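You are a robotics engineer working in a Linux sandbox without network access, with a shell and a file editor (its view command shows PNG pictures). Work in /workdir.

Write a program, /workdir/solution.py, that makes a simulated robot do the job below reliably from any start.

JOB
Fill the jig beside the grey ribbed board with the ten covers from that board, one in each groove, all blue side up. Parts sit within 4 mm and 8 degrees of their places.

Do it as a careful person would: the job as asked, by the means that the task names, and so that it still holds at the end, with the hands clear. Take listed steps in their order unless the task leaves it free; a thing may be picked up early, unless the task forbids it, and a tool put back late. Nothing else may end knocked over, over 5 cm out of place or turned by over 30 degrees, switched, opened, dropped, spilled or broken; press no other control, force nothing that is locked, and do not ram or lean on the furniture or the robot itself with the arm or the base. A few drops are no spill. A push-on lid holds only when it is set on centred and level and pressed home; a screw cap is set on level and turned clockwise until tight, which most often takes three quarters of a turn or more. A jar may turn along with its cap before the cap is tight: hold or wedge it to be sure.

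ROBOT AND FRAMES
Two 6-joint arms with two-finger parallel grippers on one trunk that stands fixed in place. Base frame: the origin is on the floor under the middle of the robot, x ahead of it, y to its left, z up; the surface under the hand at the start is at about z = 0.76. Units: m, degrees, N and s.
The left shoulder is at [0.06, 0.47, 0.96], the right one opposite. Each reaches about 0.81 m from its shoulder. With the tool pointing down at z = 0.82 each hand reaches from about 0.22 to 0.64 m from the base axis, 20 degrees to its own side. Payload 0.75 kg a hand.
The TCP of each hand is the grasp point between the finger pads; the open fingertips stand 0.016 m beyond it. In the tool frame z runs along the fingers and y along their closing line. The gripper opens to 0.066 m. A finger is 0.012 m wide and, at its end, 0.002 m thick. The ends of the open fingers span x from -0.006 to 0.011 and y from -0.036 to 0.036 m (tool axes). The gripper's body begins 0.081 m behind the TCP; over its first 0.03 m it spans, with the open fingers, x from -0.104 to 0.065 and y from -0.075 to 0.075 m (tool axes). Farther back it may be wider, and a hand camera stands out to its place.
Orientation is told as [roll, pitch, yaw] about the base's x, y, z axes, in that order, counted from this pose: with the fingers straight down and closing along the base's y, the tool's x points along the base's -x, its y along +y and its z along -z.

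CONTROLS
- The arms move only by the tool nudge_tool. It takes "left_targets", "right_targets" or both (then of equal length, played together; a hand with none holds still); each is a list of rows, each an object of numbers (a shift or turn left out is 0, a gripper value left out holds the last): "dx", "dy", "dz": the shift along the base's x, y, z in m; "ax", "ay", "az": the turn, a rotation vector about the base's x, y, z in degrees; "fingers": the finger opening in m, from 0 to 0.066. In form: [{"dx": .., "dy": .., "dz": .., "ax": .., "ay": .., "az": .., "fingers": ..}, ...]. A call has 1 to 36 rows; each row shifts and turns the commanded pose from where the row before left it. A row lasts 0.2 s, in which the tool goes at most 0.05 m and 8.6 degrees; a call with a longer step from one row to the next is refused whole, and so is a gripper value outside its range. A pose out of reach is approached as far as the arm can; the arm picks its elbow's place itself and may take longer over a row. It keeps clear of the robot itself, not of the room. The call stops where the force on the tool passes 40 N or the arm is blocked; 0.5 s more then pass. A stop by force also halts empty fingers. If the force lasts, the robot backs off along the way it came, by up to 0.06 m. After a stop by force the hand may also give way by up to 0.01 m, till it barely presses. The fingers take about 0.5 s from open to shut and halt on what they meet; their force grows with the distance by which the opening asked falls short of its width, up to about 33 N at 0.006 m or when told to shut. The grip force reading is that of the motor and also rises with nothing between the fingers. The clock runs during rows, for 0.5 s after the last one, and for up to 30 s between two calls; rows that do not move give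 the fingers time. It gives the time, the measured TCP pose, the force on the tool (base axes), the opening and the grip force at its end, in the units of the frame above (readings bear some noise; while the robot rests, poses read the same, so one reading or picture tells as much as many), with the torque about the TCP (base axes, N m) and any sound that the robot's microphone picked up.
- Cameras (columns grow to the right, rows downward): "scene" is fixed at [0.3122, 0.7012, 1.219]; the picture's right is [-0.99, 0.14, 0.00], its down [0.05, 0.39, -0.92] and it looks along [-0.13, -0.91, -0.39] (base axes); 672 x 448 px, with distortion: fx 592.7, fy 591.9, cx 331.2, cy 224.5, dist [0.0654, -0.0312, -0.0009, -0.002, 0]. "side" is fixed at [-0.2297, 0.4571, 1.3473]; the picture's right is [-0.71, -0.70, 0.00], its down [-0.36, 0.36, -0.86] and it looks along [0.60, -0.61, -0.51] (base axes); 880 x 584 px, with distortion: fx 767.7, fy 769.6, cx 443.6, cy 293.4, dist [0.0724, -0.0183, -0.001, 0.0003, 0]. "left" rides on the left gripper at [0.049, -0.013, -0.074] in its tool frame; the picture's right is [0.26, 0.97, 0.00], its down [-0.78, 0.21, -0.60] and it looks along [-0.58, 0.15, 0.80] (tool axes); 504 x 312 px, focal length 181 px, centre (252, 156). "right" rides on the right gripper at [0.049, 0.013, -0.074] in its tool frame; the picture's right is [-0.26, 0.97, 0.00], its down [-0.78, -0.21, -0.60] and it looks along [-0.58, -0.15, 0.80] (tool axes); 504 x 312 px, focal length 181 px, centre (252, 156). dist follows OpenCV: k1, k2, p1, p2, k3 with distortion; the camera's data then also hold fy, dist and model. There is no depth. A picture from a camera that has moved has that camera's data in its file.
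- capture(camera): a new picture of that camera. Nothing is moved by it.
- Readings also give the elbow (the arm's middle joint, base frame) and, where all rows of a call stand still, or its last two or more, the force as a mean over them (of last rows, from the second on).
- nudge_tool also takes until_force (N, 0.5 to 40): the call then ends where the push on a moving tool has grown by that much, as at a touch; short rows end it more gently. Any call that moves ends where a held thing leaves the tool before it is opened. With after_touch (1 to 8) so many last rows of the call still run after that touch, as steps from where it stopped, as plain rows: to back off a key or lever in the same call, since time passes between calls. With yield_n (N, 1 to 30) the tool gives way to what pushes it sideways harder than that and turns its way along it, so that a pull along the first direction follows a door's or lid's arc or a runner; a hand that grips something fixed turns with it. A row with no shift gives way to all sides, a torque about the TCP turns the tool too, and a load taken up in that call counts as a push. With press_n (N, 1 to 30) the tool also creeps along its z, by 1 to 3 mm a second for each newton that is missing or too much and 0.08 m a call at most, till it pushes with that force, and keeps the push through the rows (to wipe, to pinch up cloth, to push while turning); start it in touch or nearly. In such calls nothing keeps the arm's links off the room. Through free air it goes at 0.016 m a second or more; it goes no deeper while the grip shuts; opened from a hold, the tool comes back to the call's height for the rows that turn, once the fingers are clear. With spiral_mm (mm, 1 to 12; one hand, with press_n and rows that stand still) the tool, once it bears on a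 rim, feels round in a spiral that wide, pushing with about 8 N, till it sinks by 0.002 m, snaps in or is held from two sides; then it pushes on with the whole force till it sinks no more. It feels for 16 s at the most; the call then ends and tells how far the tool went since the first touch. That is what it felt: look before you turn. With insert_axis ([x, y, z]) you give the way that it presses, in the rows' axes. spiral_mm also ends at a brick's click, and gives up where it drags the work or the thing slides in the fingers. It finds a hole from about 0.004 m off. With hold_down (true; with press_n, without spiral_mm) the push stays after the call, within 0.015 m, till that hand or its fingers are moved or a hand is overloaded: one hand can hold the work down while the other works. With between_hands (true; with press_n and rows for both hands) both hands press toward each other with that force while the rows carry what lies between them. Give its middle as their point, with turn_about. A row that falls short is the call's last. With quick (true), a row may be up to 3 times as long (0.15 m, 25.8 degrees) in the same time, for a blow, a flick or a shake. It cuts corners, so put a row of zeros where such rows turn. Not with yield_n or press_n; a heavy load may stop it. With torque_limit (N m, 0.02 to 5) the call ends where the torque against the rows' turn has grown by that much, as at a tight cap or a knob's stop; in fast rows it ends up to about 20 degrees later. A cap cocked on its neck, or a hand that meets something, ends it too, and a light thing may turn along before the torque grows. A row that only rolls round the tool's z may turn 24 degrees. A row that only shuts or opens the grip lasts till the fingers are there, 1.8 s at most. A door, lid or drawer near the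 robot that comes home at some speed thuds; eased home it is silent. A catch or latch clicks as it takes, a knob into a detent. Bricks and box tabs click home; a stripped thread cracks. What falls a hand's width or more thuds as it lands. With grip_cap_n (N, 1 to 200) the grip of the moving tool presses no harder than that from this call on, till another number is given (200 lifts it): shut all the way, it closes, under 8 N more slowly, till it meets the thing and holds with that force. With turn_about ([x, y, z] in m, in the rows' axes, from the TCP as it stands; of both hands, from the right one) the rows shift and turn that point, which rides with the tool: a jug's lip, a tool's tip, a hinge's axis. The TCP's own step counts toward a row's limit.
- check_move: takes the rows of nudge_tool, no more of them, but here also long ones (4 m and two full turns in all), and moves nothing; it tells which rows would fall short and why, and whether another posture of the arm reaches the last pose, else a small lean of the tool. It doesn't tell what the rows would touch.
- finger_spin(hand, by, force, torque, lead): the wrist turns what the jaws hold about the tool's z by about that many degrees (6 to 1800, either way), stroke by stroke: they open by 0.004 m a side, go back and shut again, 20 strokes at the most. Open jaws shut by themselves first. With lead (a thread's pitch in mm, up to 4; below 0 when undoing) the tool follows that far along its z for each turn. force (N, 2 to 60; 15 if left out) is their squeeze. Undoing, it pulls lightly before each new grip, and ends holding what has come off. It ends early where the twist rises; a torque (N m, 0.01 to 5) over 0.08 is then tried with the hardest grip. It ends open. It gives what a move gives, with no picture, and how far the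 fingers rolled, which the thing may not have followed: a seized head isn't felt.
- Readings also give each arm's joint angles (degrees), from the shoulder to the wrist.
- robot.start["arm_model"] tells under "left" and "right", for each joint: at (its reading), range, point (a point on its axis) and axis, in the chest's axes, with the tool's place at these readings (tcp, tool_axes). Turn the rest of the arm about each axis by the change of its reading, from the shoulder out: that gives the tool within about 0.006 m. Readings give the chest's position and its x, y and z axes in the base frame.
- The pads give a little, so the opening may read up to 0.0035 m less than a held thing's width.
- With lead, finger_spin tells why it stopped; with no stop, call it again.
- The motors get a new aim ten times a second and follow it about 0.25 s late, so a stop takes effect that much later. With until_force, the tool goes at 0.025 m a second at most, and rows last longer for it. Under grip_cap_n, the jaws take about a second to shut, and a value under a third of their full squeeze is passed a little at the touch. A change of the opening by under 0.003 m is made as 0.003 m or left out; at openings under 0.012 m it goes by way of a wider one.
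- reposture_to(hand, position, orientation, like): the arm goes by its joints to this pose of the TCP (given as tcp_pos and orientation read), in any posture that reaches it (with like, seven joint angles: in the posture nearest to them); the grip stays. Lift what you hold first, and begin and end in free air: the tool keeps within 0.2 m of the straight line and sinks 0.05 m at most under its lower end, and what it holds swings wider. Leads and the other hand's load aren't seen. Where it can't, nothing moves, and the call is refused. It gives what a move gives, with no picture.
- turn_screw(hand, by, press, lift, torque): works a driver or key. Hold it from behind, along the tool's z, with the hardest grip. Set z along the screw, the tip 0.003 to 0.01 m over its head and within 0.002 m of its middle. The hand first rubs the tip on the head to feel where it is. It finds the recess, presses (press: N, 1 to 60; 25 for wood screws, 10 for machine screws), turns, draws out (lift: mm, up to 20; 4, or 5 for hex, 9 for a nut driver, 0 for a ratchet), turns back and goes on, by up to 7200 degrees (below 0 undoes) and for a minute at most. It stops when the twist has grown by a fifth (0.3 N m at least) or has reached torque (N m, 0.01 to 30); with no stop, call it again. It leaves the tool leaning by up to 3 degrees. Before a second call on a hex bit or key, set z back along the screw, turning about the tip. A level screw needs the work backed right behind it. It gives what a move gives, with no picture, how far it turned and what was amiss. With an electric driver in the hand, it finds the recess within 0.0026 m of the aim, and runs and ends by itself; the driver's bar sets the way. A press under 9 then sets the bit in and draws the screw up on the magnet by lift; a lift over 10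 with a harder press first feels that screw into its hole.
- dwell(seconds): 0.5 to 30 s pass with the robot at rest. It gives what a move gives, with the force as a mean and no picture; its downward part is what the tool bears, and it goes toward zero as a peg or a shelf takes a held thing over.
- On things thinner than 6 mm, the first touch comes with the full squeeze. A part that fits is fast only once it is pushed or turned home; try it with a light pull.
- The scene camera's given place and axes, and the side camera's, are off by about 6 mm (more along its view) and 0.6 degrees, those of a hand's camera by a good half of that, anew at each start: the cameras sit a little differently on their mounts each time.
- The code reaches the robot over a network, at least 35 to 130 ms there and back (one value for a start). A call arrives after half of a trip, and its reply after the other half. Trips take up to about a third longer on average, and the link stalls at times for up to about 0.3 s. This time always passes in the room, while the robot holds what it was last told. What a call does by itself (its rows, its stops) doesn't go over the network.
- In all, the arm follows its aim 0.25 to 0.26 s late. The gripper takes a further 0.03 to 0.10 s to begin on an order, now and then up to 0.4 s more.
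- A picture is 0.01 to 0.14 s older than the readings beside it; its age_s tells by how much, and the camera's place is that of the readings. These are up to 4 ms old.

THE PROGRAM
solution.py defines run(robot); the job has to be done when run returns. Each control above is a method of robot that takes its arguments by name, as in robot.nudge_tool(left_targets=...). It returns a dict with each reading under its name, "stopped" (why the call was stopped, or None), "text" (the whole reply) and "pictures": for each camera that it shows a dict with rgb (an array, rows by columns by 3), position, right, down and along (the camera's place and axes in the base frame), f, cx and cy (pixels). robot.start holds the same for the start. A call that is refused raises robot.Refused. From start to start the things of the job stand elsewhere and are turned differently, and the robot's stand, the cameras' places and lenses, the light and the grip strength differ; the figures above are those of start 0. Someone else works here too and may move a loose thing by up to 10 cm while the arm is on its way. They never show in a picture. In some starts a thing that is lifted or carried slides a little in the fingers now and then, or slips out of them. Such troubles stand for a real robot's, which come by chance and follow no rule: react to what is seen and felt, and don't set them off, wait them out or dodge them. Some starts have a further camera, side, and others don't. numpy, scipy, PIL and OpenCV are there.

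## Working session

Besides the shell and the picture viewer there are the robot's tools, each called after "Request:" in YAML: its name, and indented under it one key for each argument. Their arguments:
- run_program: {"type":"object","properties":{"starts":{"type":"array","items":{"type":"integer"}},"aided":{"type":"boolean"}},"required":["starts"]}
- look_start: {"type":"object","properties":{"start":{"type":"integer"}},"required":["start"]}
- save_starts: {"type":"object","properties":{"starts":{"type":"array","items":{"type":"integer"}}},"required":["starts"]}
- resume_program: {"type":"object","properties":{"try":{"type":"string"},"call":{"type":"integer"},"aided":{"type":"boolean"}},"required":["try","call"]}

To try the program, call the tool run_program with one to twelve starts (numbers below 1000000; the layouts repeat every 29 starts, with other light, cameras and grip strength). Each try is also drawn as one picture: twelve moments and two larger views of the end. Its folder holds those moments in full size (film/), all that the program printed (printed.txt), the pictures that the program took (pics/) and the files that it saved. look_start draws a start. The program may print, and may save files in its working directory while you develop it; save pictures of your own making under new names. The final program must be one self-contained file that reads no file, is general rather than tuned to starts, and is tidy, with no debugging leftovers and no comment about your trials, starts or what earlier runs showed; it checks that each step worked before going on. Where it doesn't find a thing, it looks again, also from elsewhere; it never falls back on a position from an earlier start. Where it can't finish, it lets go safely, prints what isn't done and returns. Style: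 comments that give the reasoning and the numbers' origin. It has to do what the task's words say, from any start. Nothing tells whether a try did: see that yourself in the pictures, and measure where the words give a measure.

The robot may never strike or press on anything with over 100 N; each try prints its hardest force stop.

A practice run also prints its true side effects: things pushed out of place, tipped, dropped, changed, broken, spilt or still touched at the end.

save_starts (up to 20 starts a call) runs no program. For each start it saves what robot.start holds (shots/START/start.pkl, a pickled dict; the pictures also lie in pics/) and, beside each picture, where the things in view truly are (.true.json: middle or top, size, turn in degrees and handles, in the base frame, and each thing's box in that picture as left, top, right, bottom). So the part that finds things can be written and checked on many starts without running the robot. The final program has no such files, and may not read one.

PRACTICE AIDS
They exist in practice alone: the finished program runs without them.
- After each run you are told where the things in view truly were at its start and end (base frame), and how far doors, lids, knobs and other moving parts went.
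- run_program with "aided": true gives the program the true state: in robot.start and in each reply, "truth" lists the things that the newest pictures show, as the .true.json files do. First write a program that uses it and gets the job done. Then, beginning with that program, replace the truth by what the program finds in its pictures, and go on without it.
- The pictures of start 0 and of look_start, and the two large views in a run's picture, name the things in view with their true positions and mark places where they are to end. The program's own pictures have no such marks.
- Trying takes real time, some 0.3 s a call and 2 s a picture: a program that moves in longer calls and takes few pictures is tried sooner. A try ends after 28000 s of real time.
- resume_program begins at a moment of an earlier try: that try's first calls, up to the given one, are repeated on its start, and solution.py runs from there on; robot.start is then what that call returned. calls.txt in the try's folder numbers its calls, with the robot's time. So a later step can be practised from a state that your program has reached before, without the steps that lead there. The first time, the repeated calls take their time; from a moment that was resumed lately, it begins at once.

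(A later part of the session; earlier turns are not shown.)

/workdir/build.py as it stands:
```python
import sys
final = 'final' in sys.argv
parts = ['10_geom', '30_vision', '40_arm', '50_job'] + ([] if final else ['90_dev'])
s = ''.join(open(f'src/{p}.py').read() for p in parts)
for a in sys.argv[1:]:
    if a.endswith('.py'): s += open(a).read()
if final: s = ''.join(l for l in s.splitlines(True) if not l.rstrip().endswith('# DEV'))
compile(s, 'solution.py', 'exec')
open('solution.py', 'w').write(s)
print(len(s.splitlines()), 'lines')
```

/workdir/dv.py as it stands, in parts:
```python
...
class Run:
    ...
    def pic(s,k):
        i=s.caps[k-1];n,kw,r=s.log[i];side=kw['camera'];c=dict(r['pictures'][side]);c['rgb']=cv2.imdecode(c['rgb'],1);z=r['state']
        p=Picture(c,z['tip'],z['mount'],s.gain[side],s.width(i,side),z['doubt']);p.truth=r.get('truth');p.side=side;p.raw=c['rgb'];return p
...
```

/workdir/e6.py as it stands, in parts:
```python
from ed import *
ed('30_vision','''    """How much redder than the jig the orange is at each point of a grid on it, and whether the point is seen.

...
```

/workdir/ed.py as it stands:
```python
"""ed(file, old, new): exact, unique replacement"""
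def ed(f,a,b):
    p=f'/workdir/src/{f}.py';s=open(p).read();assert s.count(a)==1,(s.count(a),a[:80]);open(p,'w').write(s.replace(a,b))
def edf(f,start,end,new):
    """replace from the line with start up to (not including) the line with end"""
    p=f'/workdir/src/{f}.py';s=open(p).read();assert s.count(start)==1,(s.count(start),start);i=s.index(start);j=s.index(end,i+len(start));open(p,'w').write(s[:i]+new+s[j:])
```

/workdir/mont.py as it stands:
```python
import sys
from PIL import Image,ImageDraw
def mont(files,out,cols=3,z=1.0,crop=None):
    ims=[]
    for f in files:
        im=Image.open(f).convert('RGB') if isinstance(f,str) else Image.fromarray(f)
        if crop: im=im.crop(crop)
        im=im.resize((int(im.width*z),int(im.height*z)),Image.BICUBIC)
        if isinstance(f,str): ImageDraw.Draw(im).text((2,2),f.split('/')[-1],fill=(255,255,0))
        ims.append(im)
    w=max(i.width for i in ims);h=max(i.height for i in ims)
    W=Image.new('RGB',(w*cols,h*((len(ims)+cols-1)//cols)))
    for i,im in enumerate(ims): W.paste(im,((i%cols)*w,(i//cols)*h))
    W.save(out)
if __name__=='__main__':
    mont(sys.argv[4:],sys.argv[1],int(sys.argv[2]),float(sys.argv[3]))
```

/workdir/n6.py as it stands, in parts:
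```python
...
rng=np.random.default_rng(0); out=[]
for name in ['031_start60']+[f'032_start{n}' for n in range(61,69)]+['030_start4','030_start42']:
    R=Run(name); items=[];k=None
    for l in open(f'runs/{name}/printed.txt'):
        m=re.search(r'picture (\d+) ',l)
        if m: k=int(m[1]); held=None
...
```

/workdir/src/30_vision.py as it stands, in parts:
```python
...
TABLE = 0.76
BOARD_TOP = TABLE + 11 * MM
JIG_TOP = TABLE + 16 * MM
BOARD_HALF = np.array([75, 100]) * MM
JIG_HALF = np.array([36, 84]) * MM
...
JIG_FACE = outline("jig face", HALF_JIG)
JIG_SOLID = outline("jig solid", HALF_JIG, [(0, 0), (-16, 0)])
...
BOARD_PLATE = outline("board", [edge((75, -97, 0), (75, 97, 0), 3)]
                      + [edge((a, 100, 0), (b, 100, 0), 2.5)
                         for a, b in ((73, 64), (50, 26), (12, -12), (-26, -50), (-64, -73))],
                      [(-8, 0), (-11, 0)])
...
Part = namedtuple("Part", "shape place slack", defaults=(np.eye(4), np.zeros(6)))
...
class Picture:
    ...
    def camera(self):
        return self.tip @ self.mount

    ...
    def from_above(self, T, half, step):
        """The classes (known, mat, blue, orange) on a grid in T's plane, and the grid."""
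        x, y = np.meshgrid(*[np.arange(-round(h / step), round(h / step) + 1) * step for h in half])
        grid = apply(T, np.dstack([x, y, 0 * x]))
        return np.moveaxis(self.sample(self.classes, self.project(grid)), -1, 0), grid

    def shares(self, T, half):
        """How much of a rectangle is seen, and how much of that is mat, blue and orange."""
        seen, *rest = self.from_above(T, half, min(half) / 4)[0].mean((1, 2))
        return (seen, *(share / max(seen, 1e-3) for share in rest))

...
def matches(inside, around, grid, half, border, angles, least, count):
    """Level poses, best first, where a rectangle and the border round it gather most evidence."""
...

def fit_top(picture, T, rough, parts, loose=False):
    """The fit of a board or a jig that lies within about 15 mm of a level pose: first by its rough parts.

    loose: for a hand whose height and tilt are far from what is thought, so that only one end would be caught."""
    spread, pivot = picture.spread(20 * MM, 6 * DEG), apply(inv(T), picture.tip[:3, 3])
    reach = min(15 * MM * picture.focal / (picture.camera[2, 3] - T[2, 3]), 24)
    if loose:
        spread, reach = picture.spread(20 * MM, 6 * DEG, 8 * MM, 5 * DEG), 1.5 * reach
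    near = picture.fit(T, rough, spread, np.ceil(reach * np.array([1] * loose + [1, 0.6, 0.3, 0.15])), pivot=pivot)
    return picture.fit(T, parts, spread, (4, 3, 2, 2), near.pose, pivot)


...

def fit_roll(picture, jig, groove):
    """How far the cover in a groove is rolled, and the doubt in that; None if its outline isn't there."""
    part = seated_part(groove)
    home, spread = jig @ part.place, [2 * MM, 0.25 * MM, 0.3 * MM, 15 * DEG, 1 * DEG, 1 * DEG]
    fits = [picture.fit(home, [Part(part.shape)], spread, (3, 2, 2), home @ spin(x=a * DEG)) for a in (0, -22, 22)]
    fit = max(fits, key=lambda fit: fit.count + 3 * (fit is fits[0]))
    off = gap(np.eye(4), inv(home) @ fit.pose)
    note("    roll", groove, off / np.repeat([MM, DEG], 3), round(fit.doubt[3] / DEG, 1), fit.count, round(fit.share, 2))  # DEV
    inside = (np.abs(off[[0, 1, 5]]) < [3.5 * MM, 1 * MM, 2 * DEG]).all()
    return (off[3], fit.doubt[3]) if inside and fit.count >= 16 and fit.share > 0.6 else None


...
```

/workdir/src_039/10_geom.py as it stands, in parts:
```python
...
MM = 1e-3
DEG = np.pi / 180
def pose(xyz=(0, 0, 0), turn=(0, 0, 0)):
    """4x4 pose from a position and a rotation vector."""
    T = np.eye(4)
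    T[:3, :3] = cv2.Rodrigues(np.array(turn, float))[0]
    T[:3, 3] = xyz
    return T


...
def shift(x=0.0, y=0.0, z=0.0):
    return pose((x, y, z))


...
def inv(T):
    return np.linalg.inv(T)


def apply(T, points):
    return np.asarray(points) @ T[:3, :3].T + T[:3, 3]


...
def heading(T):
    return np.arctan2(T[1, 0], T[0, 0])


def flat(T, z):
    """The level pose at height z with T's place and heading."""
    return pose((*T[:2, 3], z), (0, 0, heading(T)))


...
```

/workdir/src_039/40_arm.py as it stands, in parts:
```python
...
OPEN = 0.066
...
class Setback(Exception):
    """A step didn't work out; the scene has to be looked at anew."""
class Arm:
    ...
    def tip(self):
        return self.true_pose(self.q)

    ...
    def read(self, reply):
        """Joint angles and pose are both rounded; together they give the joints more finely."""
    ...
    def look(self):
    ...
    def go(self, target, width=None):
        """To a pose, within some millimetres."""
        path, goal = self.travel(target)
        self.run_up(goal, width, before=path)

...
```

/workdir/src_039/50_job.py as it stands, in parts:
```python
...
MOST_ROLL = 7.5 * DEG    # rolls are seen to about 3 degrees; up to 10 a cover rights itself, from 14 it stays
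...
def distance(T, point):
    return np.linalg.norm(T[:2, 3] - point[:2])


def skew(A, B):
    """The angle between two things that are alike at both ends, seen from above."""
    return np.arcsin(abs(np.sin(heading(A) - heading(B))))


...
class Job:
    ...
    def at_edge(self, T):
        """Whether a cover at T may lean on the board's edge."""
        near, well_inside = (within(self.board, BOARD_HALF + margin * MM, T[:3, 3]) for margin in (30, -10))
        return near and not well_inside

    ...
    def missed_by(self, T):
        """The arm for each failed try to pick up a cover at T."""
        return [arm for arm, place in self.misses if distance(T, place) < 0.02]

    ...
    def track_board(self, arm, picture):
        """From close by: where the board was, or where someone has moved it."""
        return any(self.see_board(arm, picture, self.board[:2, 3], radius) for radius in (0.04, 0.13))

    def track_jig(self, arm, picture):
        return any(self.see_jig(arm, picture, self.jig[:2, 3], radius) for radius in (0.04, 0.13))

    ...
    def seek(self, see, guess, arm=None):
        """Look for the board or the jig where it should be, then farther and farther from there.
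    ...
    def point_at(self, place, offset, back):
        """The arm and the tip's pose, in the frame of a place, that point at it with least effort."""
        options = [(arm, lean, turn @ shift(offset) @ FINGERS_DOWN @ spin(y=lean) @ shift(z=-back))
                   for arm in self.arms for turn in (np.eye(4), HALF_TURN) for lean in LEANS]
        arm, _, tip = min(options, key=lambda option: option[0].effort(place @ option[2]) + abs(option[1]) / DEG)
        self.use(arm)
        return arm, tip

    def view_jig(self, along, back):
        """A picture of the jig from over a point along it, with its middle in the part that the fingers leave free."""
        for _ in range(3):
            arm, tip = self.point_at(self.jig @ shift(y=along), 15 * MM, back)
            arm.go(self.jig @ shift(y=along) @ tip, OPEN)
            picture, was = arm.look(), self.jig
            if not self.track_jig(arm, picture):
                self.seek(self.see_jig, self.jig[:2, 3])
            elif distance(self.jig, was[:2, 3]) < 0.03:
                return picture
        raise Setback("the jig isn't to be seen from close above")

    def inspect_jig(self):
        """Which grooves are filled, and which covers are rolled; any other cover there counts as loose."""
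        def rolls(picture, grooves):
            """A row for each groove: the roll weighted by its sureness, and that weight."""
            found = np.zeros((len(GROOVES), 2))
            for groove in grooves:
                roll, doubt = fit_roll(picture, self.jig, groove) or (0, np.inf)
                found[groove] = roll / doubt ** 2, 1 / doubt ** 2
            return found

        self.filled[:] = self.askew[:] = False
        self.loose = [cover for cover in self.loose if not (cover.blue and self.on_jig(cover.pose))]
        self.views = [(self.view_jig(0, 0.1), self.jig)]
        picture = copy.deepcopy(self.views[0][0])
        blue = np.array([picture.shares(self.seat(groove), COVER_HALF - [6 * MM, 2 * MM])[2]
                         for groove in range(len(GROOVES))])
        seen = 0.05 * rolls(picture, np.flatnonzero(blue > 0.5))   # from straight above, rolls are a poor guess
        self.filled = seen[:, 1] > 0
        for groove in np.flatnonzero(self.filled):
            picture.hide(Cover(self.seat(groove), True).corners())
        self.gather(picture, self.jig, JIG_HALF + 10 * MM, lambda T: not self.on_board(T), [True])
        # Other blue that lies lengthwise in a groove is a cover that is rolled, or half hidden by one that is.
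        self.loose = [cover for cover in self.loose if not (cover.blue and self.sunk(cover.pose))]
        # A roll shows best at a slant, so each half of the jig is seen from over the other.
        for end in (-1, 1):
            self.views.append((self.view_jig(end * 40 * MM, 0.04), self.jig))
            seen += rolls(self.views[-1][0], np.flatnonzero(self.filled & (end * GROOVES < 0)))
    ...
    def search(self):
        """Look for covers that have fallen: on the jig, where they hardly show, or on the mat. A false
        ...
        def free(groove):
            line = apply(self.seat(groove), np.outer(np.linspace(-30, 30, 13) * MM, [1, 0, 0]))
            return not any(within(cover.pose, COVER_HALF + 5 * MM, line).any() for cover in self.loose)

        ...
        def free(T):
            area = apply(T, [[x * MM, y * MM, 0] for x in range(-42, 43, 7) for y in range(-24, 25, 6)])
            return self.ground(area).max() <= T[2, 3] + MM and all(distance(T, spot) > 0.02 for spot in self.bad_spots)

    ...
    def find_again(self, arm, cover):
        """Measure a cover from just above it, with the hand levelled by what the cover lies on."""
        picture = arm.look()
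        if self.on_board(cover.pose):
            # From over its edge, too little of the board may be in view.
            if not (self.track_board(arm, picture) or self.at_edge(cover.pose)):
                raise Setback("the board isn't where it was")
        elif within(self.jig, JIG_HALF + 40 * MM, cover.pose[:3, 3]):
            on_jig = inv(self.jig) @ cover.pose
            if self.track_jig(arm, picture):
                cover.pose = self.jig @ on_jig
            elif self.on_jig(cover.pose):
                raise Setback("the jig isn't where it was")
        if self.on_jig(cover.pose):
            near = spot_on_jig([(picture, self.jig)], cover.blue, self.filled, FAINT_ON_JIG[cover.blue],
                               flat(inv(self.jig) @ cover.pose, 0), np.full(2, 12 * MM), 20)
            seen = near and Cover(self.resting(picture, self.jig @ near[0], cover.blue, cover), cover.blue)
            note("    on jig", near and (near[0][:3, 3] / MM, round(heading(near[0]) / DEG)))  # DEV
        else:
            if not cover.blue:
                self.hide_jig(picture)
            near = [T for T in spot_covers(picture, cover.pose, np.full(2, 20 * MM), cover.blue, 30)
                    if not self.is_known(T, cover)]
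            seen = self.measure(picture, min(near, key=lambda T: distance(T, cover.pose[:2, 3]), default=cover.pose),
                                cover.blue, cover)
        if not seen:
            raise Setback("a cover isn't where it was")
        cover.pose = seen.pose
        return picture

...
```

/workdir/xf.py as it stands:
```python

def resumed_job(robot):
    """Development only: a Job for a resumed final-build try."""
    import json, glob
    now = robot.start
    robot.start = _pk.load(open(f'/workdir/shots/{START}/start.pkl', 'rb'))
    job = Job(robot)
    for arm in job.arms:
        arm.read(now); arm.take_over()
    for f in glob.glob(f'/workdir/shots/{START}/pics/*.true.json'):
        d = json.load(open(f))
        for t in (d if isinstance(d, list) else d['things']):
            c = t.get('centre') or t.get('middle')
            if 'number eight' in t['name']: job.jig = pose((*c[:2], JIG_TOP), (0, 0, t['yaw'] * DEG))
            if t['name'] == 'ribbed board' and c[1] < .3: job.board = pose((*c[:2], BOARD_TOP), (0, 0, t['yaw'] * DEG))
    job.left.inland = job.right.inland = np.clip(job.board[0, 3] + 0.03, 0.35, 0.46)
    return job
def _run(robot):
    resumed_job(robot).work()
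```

```bash
cd /workdir && export OMP_NUM_THREADS=1 OPENBLAS_NUM_THREADS=1; python3 - <<'E'
from ed import *
edf('30_vision','def fit_top(','def fit_roll(','''def fit_tops(picture, starts, rough, parts, plausible):
    """The plausible fits of a board or a jig within about 15 mm of some level poses: first by its rough parts.

    If none is good, the hand's height and tilt may be so far off that only one end was caught.
    A second round allows for that."""
    found = []
    for slack, reaches in (((0, 0), [1, 0.6, 0.3, 0.15]), ((8 * MM, 5 * DEG), [1.5, 1.5, 0.9, 0.45, 0.22])):
        for T in starts:
            spread, pivot = picture.spread(20 * MM, 6 * DEG, *slack), apply(inv(T), picture.tip[:3, 3])
            reach = min(15 * MM * picture.focal / (picture.camera[2, 3] - T[2, 3]), 24)
            near = picture.fit(T, rough, spread, np.ceil(reach * np.array(reaches)), pivot=pivot)
            fit = picture.fit(T, parts, spread, (4, 3, 2, 2), near.pose, pivot)
            if plausible(fit):
                found.append(fit)
        if any(fit.share > 0.88 for fit in found):
            break
    return found


def find_boards(picture, around, radius, swing, covers):
    """Fits of boards within a radius of a pose and turned from it by at most swing degrees.

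    From close by little of the outline is in view; the covers on the board then give the scale."""
    def plausible(fit):
        seen, mat, blue, orange = picture.shares(fit.pose @ shift(z=-8 * MM), BOARD_HALF - 5 * MM)
        # Ten covers take up 30 % of a board. Less of its outline will do if it is just where it was.
        grey = seen > 0.15 and mat < 0.08 and orange < 0.3 and blue + orange < 0.55
        unmoved = np.linalg.norm(fit.pose[:2, 3] - around[:2, 3]) < 12 * MM
        return grey and fit.share > 0.6 and fit.count >= (32 if unmoved else 50)

    (known, mat, _, orange), grid = picture.from_above(shift(*around[:2, 3], TABLE + 4 * MM),
                                                       np.full(2, radius + 0.13), 3 * MM)
    starts = matches(known - 4 * mat - orange, mat - 0.4 * (known - mat - orange), grid, BOARD_HALF, 15 * MM,
                     heading(around) + np.arange(-swing, swing, 3) * DEG, 0.15, 3) + [around]
    parts = [Part(BOARD_PLATE), *covers]
    return fit_tops(picture, [flat(T, BOARD_TOP) for T in starts], [Part(part.shape, part.place) for part in parts],
                    parts, plausible)


def find_jigs(picture, around, radius, swing, covers):
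    """The same for jigs. Their ends may be hidden and their grooves are all alike, hence the extra starts."""
    def plausible(fit):
        _, mat, blue, orange = picture.shares(fit.pose, JIG_HALF - [2 * MM, 9 * MM])
        # Covers that have been rolled don't fit, and in overexposed pictures much of the jig is white.
        # Then the outline has to be all the surer.
        sure = any(part.count >= 80 and part.share > 0.79 for part in (fit, fit.parts[0]))
        fair = fit.count >= 40 and fit.share > 0.68
        return mat < 0.08 and (sure and blue + orange > 0.2 or fair and blue + orange > 0.5)

    (known, mat, blue, orange), grid = picture.from_above(shift(*around[:2, 3], JIG_TOP - 4 * MM),
                                                          np.full(2, radius + 0.11), 2.5 * MM)
    grey = known - mat - blue - orange
    starts = matches(orange + 0.7 * blue - 3 * mat - 0.6 * grey, 0.7 * mat - orange, grid, JIG_HALF, 12 * MM,
                     heading(around) + np.arange(-swing, swing, 3) * DEG, 0.25, 4)
    starts += [T @ shift(y=y * MM) for T in starts[:1] + [around] for y in (-10, 10)] + [around]
    return fit_tops(picture, [flat(T, JIG_TOP) for T in starts], [Part(JIG_SOLID)], [Part(JIG_FACE), *covers],
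                    plausible)


''')
E
for a in 2 3.5 5 ; do python3 n7.py $a | sed 's/np.float64//g'| cut -c1-600; done; for a in 5 "2 bad"; do python3 n5.py $a | sed 's/np.float64//g'| cut -c1-600; done
```

```text
Counter({'right': 126, 'rough': 3, 'wrong': 1}) cpu 0.13
[('wrong', 36, (10.8), 79, 0.77, 2.1, 5)]
Counter({'right': 118, 'rough': 9, 'wrong': 3}) cpu 0.13
[('wrong', 36, (10.6), 68, 0.65, 2.1, 5), ('wrong', 115, (14.4), 79, 0.87, 2.1, 2), ('wrong', 121, (6.3), 175, 0.71, 0.7, 6)]
Counter({'right': 116, 'rough': 11, 'wrong': 3}) cpu 0.14
[('wrong', 36, (10.1), 66, 0.62, 2.1, 5), ('wrong', 66, (6.1), 139, 0.89, 1.6, 4), ('wrong', 115, (15.3), 78, 0.86, 6.6, 2)]
Counter({'right': 144, 'rough': 7, 'wrong': 2, 'none': 1}) cpu 0.23
[('rough', 2, (1.7), 148, 0.97, 1), ('rough', 4, (2.5), 233, 0.88, 3), ('none', 8, 0, 0, 0, 2), ('wrong', 70, (6.7), 85, 0.89, 0), ('wrong', 72, (5.7), 364, 0.98, 5), ('rough', 82, (1.7), 188, 0.9, 2), ('rough', 96, (2.1), 114, 0.95, 0), ('rough', 106, (2.7), 143, 0.96, 0), ('rough', 138, (2.2), 549, 0.95, 7), ('rough', 147, (2.1), 70, 0.95, 0)]
Counter({'right': 149, 'none': 3, 'rough': 2}) cpu 0.31
[('rough', 4, (2.4), 233, 0.68, 3), ('rough', 70, (1.8), 95, 0.39, 0), ('none', 82, 0, 0, 0, 2), ('none', 144, 0, 0, 0, 0), ('none', 147, 0, 0, 0, 0)]
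```

```bash
cd /workdir && cat > n8.py <<'E'
"""false finds of board and jig in any picture"""
import sys
if 'old' in sys.argv:
    exec(open('dv.py').read().replace('/src/','/src_039/'))
else: exec(open('dv.py').read())
import time,multiprocessing as mp,re
cv2.setNumThreads(1)
class A:
    def level(s,p,fit,h): s.fit=fit; return fit.pose
def one(name):
    R=Run(name); rng=np.random.default_rng(0); out=[]; last={}; at={}
    for l in open(f'runs/{name}/printed.txt'):
        m=re.search(r'picture (\d+) ',l)
        if m: k=int(m[1]); at[k]=dict(last)
        m=re.search(r'\]   (board|jig) \[(.*?)\] (\S+)',l)
        if m: last[m[1]]=pose(np.array(m[2].split(),float)*MM,(0,0,float(m[3])*DEG)); at[k]=dict(last)
    for k in rng.permutation([k for k in at if len(at[k])==2])[:45]:
        p=R.pic(k)
        if p.tip[2,2]>-.5: continue
        for what in ('board','jig'):
            J=Job.__new__(Job); J.board=at[k]['board']; J.jig=at[k]['jig']; J.loose=[]; J.filled=J.askew=np.zeros(10,bool); a=A()
            ok=getattr(J,'track_'+what)(a,p); T=at[k][what]
            if ok:
                e=distance(a.fit.pose,T[:2,3])/MM; dz=(a.fit.pose[2,3]-T[2,3])/MM; tl=np.degrees(np.arccos(a.fit.pose[2,2]))
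                bad=e>35 or skew(a.fit.pose,T)>10*DEG or tl>8
                out.append((what,'BAD' if bad else 'ok',name[-7:],int(k),round(e),round(dz),round(tl),int(a.fit.count),round(float(a.fit.share),2)))
            else: out.append((what,'none'))
    return out
with mp.Pool(2) as P: r=sum(P.map(one,['031_start60']+[f'032_start{n}' for n in range(61,69)]+['030_start4','030_start42'],1),[])
import collections
print(sorted(collections.Counter(x[:2] for x in r).items()))
for x in r:
    if x[1]=='BAD': print(x)
E
export OMP_NUM_THREADS=1 OPENBLAS_NUM_THREADS=1; time python3 n8.py old; time python3 n8.py
```

```text
[(('board', 'none'), 211), (('board', 'ok'), 264), (('jig', 'none'), 130), (('jig', 'ok'), 345)]
[(('board', 'BAD'), 1), (('board', 'none'), 208), (('board', 'ok'), 266), (('jig', 'none'), 128), (('jig', 'ok'), 347)]
('board', 'BAD', 'start63', 55, 9, 2, 7, 33, 0.94)
real	1m35.897s
user	2m57.354s
sys	0m0.341s

real	1m49.455s
user	3m26.834s
sys	0m0.239s
```

```bash
cd /workdir && export OMP_NUM_THREADS=1 OPENBLAS_NUM_THREADS=1; python3 - <<'E'
from ed import *
ed('30_vision','''    A second round allows for that."""
    found = []
''','''    A second round allows for that, and has to do clearly better."""
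    found, least = [], 0
''')
ed('30_vision','''            if plausible(fit):
                found.append(fit)
        if any(fit.share > 0.88 for fit in found):
            break
''','''            if fit.count > least and plausible(fit):
                found.append(fit)
        if any(fit.share > 0.88 for fit in found):
            break
        least = max([60] + [1.07 * fit.count for fit in found])
''')
edf('50_job','    def view_jig(','    def inspect_jig(','''    def view_jig(self, along, back):
        """A picture of the jig from over a point along it, with its middle in the part that the fingers leave free.
        If that fails, the next is taken from higher up and nearer the middle, where more of the outline shows."""
        for attempt in range(4):
            place = shift(y=along * (1 - attempt / 4))
            arm, tip = self.point_at(self.jig @ place, 15 * MM, back + attempt * 15 * MM)
            arm.go(self.jig @ place @ tip, OPEN)
            picture, was = arm.look(), self.jig
            if not self.track_jig(arm, picture):
                self.seek(self.see_jig, self.jig[:2, 3])
            elif distance(self.jig, was[:2, 3]) < 0.03:
                return picture
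        raise Setback("the jig isn't to be seen from close above")

''')
ed('50_job','''        self.filled = seen[:, 1] > 0
''','''        self.filled, self.askew = seen[:, 1] > 0, np.abs(seen[:, 0]) > 2 * MOST_ROLL * seen[:, 1]
''')
ed('50_job','''            # From over its edge, too little of the board may be in view.
            if not (self.track_board(arm, picture) or self.at_edge(cover.pose)):
''','''            # From over its edge too little of the board may be in view, and so it must be if it keeps failing.
            if not (self.track_board(arm, picture) or self.at_edge(cover.pose) or len(self.missed_by(cover.pose)) > 2):
''')
E
for a in 2 5 ; do python3 n7.py $a | sed 's/np.float64//g'| cut -c1-600; done; for a in 5 "2 bad"; do python3 n5.py $a | sed 's/np.float64//g'| cut -c1-100; done
```

```text
Counter({'right': 126, 'rough': 3, 'wrong': 1}) cpu 0.13
[('wrong', 36, (10.8), 79, 0.77, 2.1, 5)]
Counter({'right': 110, 'rough': 14, 'wrong': 5, 'none': 1}) cpu 0.15
[('wrong', 22, (6.5), 205, 0.85, 0.9, 4), ('wrong', 36, (10.1), 66, 0.62, 2.1, 5), ('wrong', 66, (6.1), 139, 0.89, 1.6, 4), ('wrong', 86, (9.3), 103, 0.77, 1.2, 1), ('none', 92, 0, 0, 0, 1), ('wrong', 115, (15.3), 78, 0.86, 6.6, 2)]
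Counter({'right': 144, 'rough': 7, 'wrong': 2, 'none': 1}) cpu 0.24
[('rough', 2, (1.7), 148, 0.97, 1), ('rough', 4, (2.5), 233, 0.88, 3), ('none', 8, 0, 0, 0, 2), ('wr
Counter({'right': 149, 'none': 3, 'rough': 2}) cpu 0.33
[('rough', 4, (2.4), 233, 0.68, 3), ('rough', 70, (1.8), 95, 0.39, 0), ('none', 82, 0, 0, 0, 2), ('n
```

```bash
cd /workdir && python3 - <<'E'
from ed import *
ed('50_job','''            # From over its edge too little of the board may be in view, and so it must be if it keeps failing.
''','''            # From over its edge too little of the board may be in view. After two tries, the cover alone will do.
''')
E
cat > x20.py <<'E'

START=109
E
python3 build.py xf.py x20.py
```

```text
1837 lines
```

Request:
resume_program:
  try: "039_start109"
  call: 50

```text
start 109: the program ran to its end; ended at 1791 s after 640 calls; force stops 0; side effects: none; picture: runs/043_start109/film.png
truly, at the start (base frame, m): grooved jig number eight middle [0.427, -0.105, 0.768], turned 135.0 degrees; moulded cover middle [0.338, 0.134, 0.773], turned -91.0 degrees; moulded cover middle [0.332, 0.059, 0.773], turned -90.0 degrees; moulded cover middle [0.377, 0.131, 0.773], turned -97.0 degrees; moulded cover middle [0.371, 0.055, 0.773], turned -93.0 degrees; moulded cover middle [0.416, 0.13, 0.773], turned -93.0 degrees; moulded cover middle [0.409, 0.051, 0.773], turned -89.0 degrees; moulded cover middle [0.455, 0.127, 0.773], turned -95.0 degrees; moulded cover middle [0.448, 0.048, 0.773], turned -88.0 degrees; moulded cover middle [0.493, 0.122, 0.773], turned -101.0 degrees; moulded cover middle [0.487, 0.045, 0.773], turned -99.0 degrees; ribbed board middle [0.413, 0.091, 0.765], turned -94.0 degrees; press lever middle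 [0.659, -0.17, 1.078], turned to -0.0 degrees (shut 0.0, open 80.0); roller wheel middle [0.56, 0.05, 0.775], turned to 0.4 degrees (shut 0.0, open 360.0); press ram middle [0.67, -0.13, 0.875], slid to 0.0 (shut 0.0, open 0.028); hand roller middle [0.56, 0.112, 0.772], turned -90.0 degrees
truly, at the end (base frame, m): grooved jig number eight middle [0.427, -0.105, 0.768], turned 135.0 degrees; moulded cover middle [0.452, -0.079, 0.776], turned -45.0 degrees; moulded cover middle [0.379, -0.151, 0.776], turned -45.0 degrees; moulded cover middle [0.443, -0.089, 0.776], turned -45.0 degrees; moulded cover middle [0.422, -0.11, 0.776], turned -45.0 degrees; moulded cover middle [0.474, -0.058, 0.776], turned -45.0 degrees; moulded cover middle [0.391, -0.142, 0.776], turned -45.0 degrees; moulded cover middle [0.432, -0.1, 0.776], turned -45.0 degrees; moulded cover middle [0.401, -0.131, 0.776], turned -45.0 degrees; moulded cover middle [0.464, -0.068, 0.776], turned -45.0 degrees; moulded cover middle [0.412, -0.121, 0.776], turned -45.0 degrees; plastic cover middle [0.548, 0.33, 0.776], turned -90.0 degrees; plastic cover middle [0.563, 0.331, 0.776], turned -90.0 degrees; plastic cover middle [0.549, 0.494, 0.776], turned -94.0 degrees; plastic cover middle [0.578, 0.33, 0.776], turned -90.0 degrees; plastic cover middle [0.563, 0.492, 0.776], turned -94.0 degrees
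truly, parts that move: press lever turns from 0 (shut) to 80 (open) degrees: -0 at the start, -0 to -0 on the way, -0 at the end; roller wheel turns from 0 (shut) to 360 (open) degrees: 0.4 at the start, 0.4 to 0.4 on the way, 0.4 at the end; press ram slides from 0 (shut) to 28 (open) mm: 0 at the start, 0 to 0 on the way, 0 at the end; clear key slides from 0 (shut) to 2 (open) mm: -0 at the start, -0 to -0 on the way, -0 at the end; plus-one key slides from 0 (shut) to 2 (open) mm: -0 at the start, -0 to -0 on the way, -0 at the end
```

```bash
cd /workdir; ps aux --sort=-%cpu | head -4 | cut -c1-150; grep -n "Setback\|Not done\|All ten\|filled\|cpu\|stock" runs/043_start109/printed.txt | cut -c1-200; grep -c capture runs/043_start109/calls.txt
```

```text
USER       PID %CPU %MEM    VSZ   RSS TTY      STAT START   TIME COMMAND
root         1  0.3  0.3  67152 14656 ?        S<Ll Dec24   4:00 /process_api --firecracker-init --addr 0.0.0.0:2024 --max-ws-buffer-size 32768 --bloc
root     10774  0.2  0.0      0     0 ?        I    03:44   0:35 [kdamond.0]
19:[13]  filled [0 0 0 0 0 0 0 0 1 1] askew [8 9] rolls [ 0.   0.   0.   0.   0.   0.   0.   0.  34.7 31.3]
44:[16]  stock 8 2 []
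77:[34]  filled [0 0 0 0 0 0 0 0 1 1] askew [9] rolls [ 0.   0.   0.   0.   0.   0.   0.   0.   0.4 32.7]
110:[51]  filled [0 0 0 0 0 0 0 0 1 1] askew [] rolls [ 0.   0.   0.   0.   0.   0.   0.   0.  -1.2 -2.4]
194:Setback: the left hand has lost its cover.
215:[100]  filled [0 0 0 0 0 0 0 1 1 1] askew [] rolls [ 0.   0.   0.   0.   0.   0.   0.  -0.2 -2.7 -2.9]
356:[129]  stock 7 3 [(False, array([478., -55., 776.])), (False, array([464., -57., 776.]))]
363:Setback: a cover isn't where it was.
384:[143]  filled [0 0 0 0 0 0 0 1 1 1] askew [] rolls [ 0.   0.   0.   0.   0.   0.   0.  -0.3 -2.6 -2.6]
527:[174]  stock 7 3 [(False, array([476., -55., 776.])), (False, array([545., 464., 759.]))]
584:[202]  filled [0 0 0 0 0 0 0 1 1 1] askew [] rolls [ 0.   0.   0.   0.   0.   0.   0.  -0.1 -2.1 -1.9]
769:[231]  stock 6 3 [(False, array([392., -29., 760.]))]
982:Setback: the cover has rolled on edge in the left hand.
1024:[358]  filled [1 1 0 0 0 1 1 1 1 1] askew [] rolls [-1.7 -2.5  0.   0.   0.  -0.8 -2.1 -1.4 -2.3 -2.5]
1101:[376]  stock 3 7 [(False, array([382., -33., 760.])), (False, array([404., -29., 760.]))]
1176:Setback: the cover isn't to be seen in the other hand.
1217:[437]  filled [1 1 0 0 1 1 1 1 1 1] askew [] rolls [-1.6 -2.6  0.   0.  -0.8 -2.2 -2.3 -2.  -2.6 -2.1]
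1310:[466]  stock 1 8 [(False, array([362., -31., 760.]))]
1391:Setback: a cover is missing.
1424:[525]  filled [1 1 0 1 1 1 1 1 1 1] askew [] rolls [-1.8 -2.5  0.   0.3  1.2 -2.3 -2.3 -2.1 -2.7 -2.4]
1441:[531]  stock 1 9 [(True, array([362., -24., 765.]))]
1656:[639]  filled [1 1 1 1 1 1 1 1 1 1] askew [] rolls [-2.  -2.   3.1 -1.6  4.1 -2.4 -2.8 -2.5 -2.8 -2.4]
1657:All ten covers lie in the jig, blue side up.
1658:cpu 84.386413699
205
```

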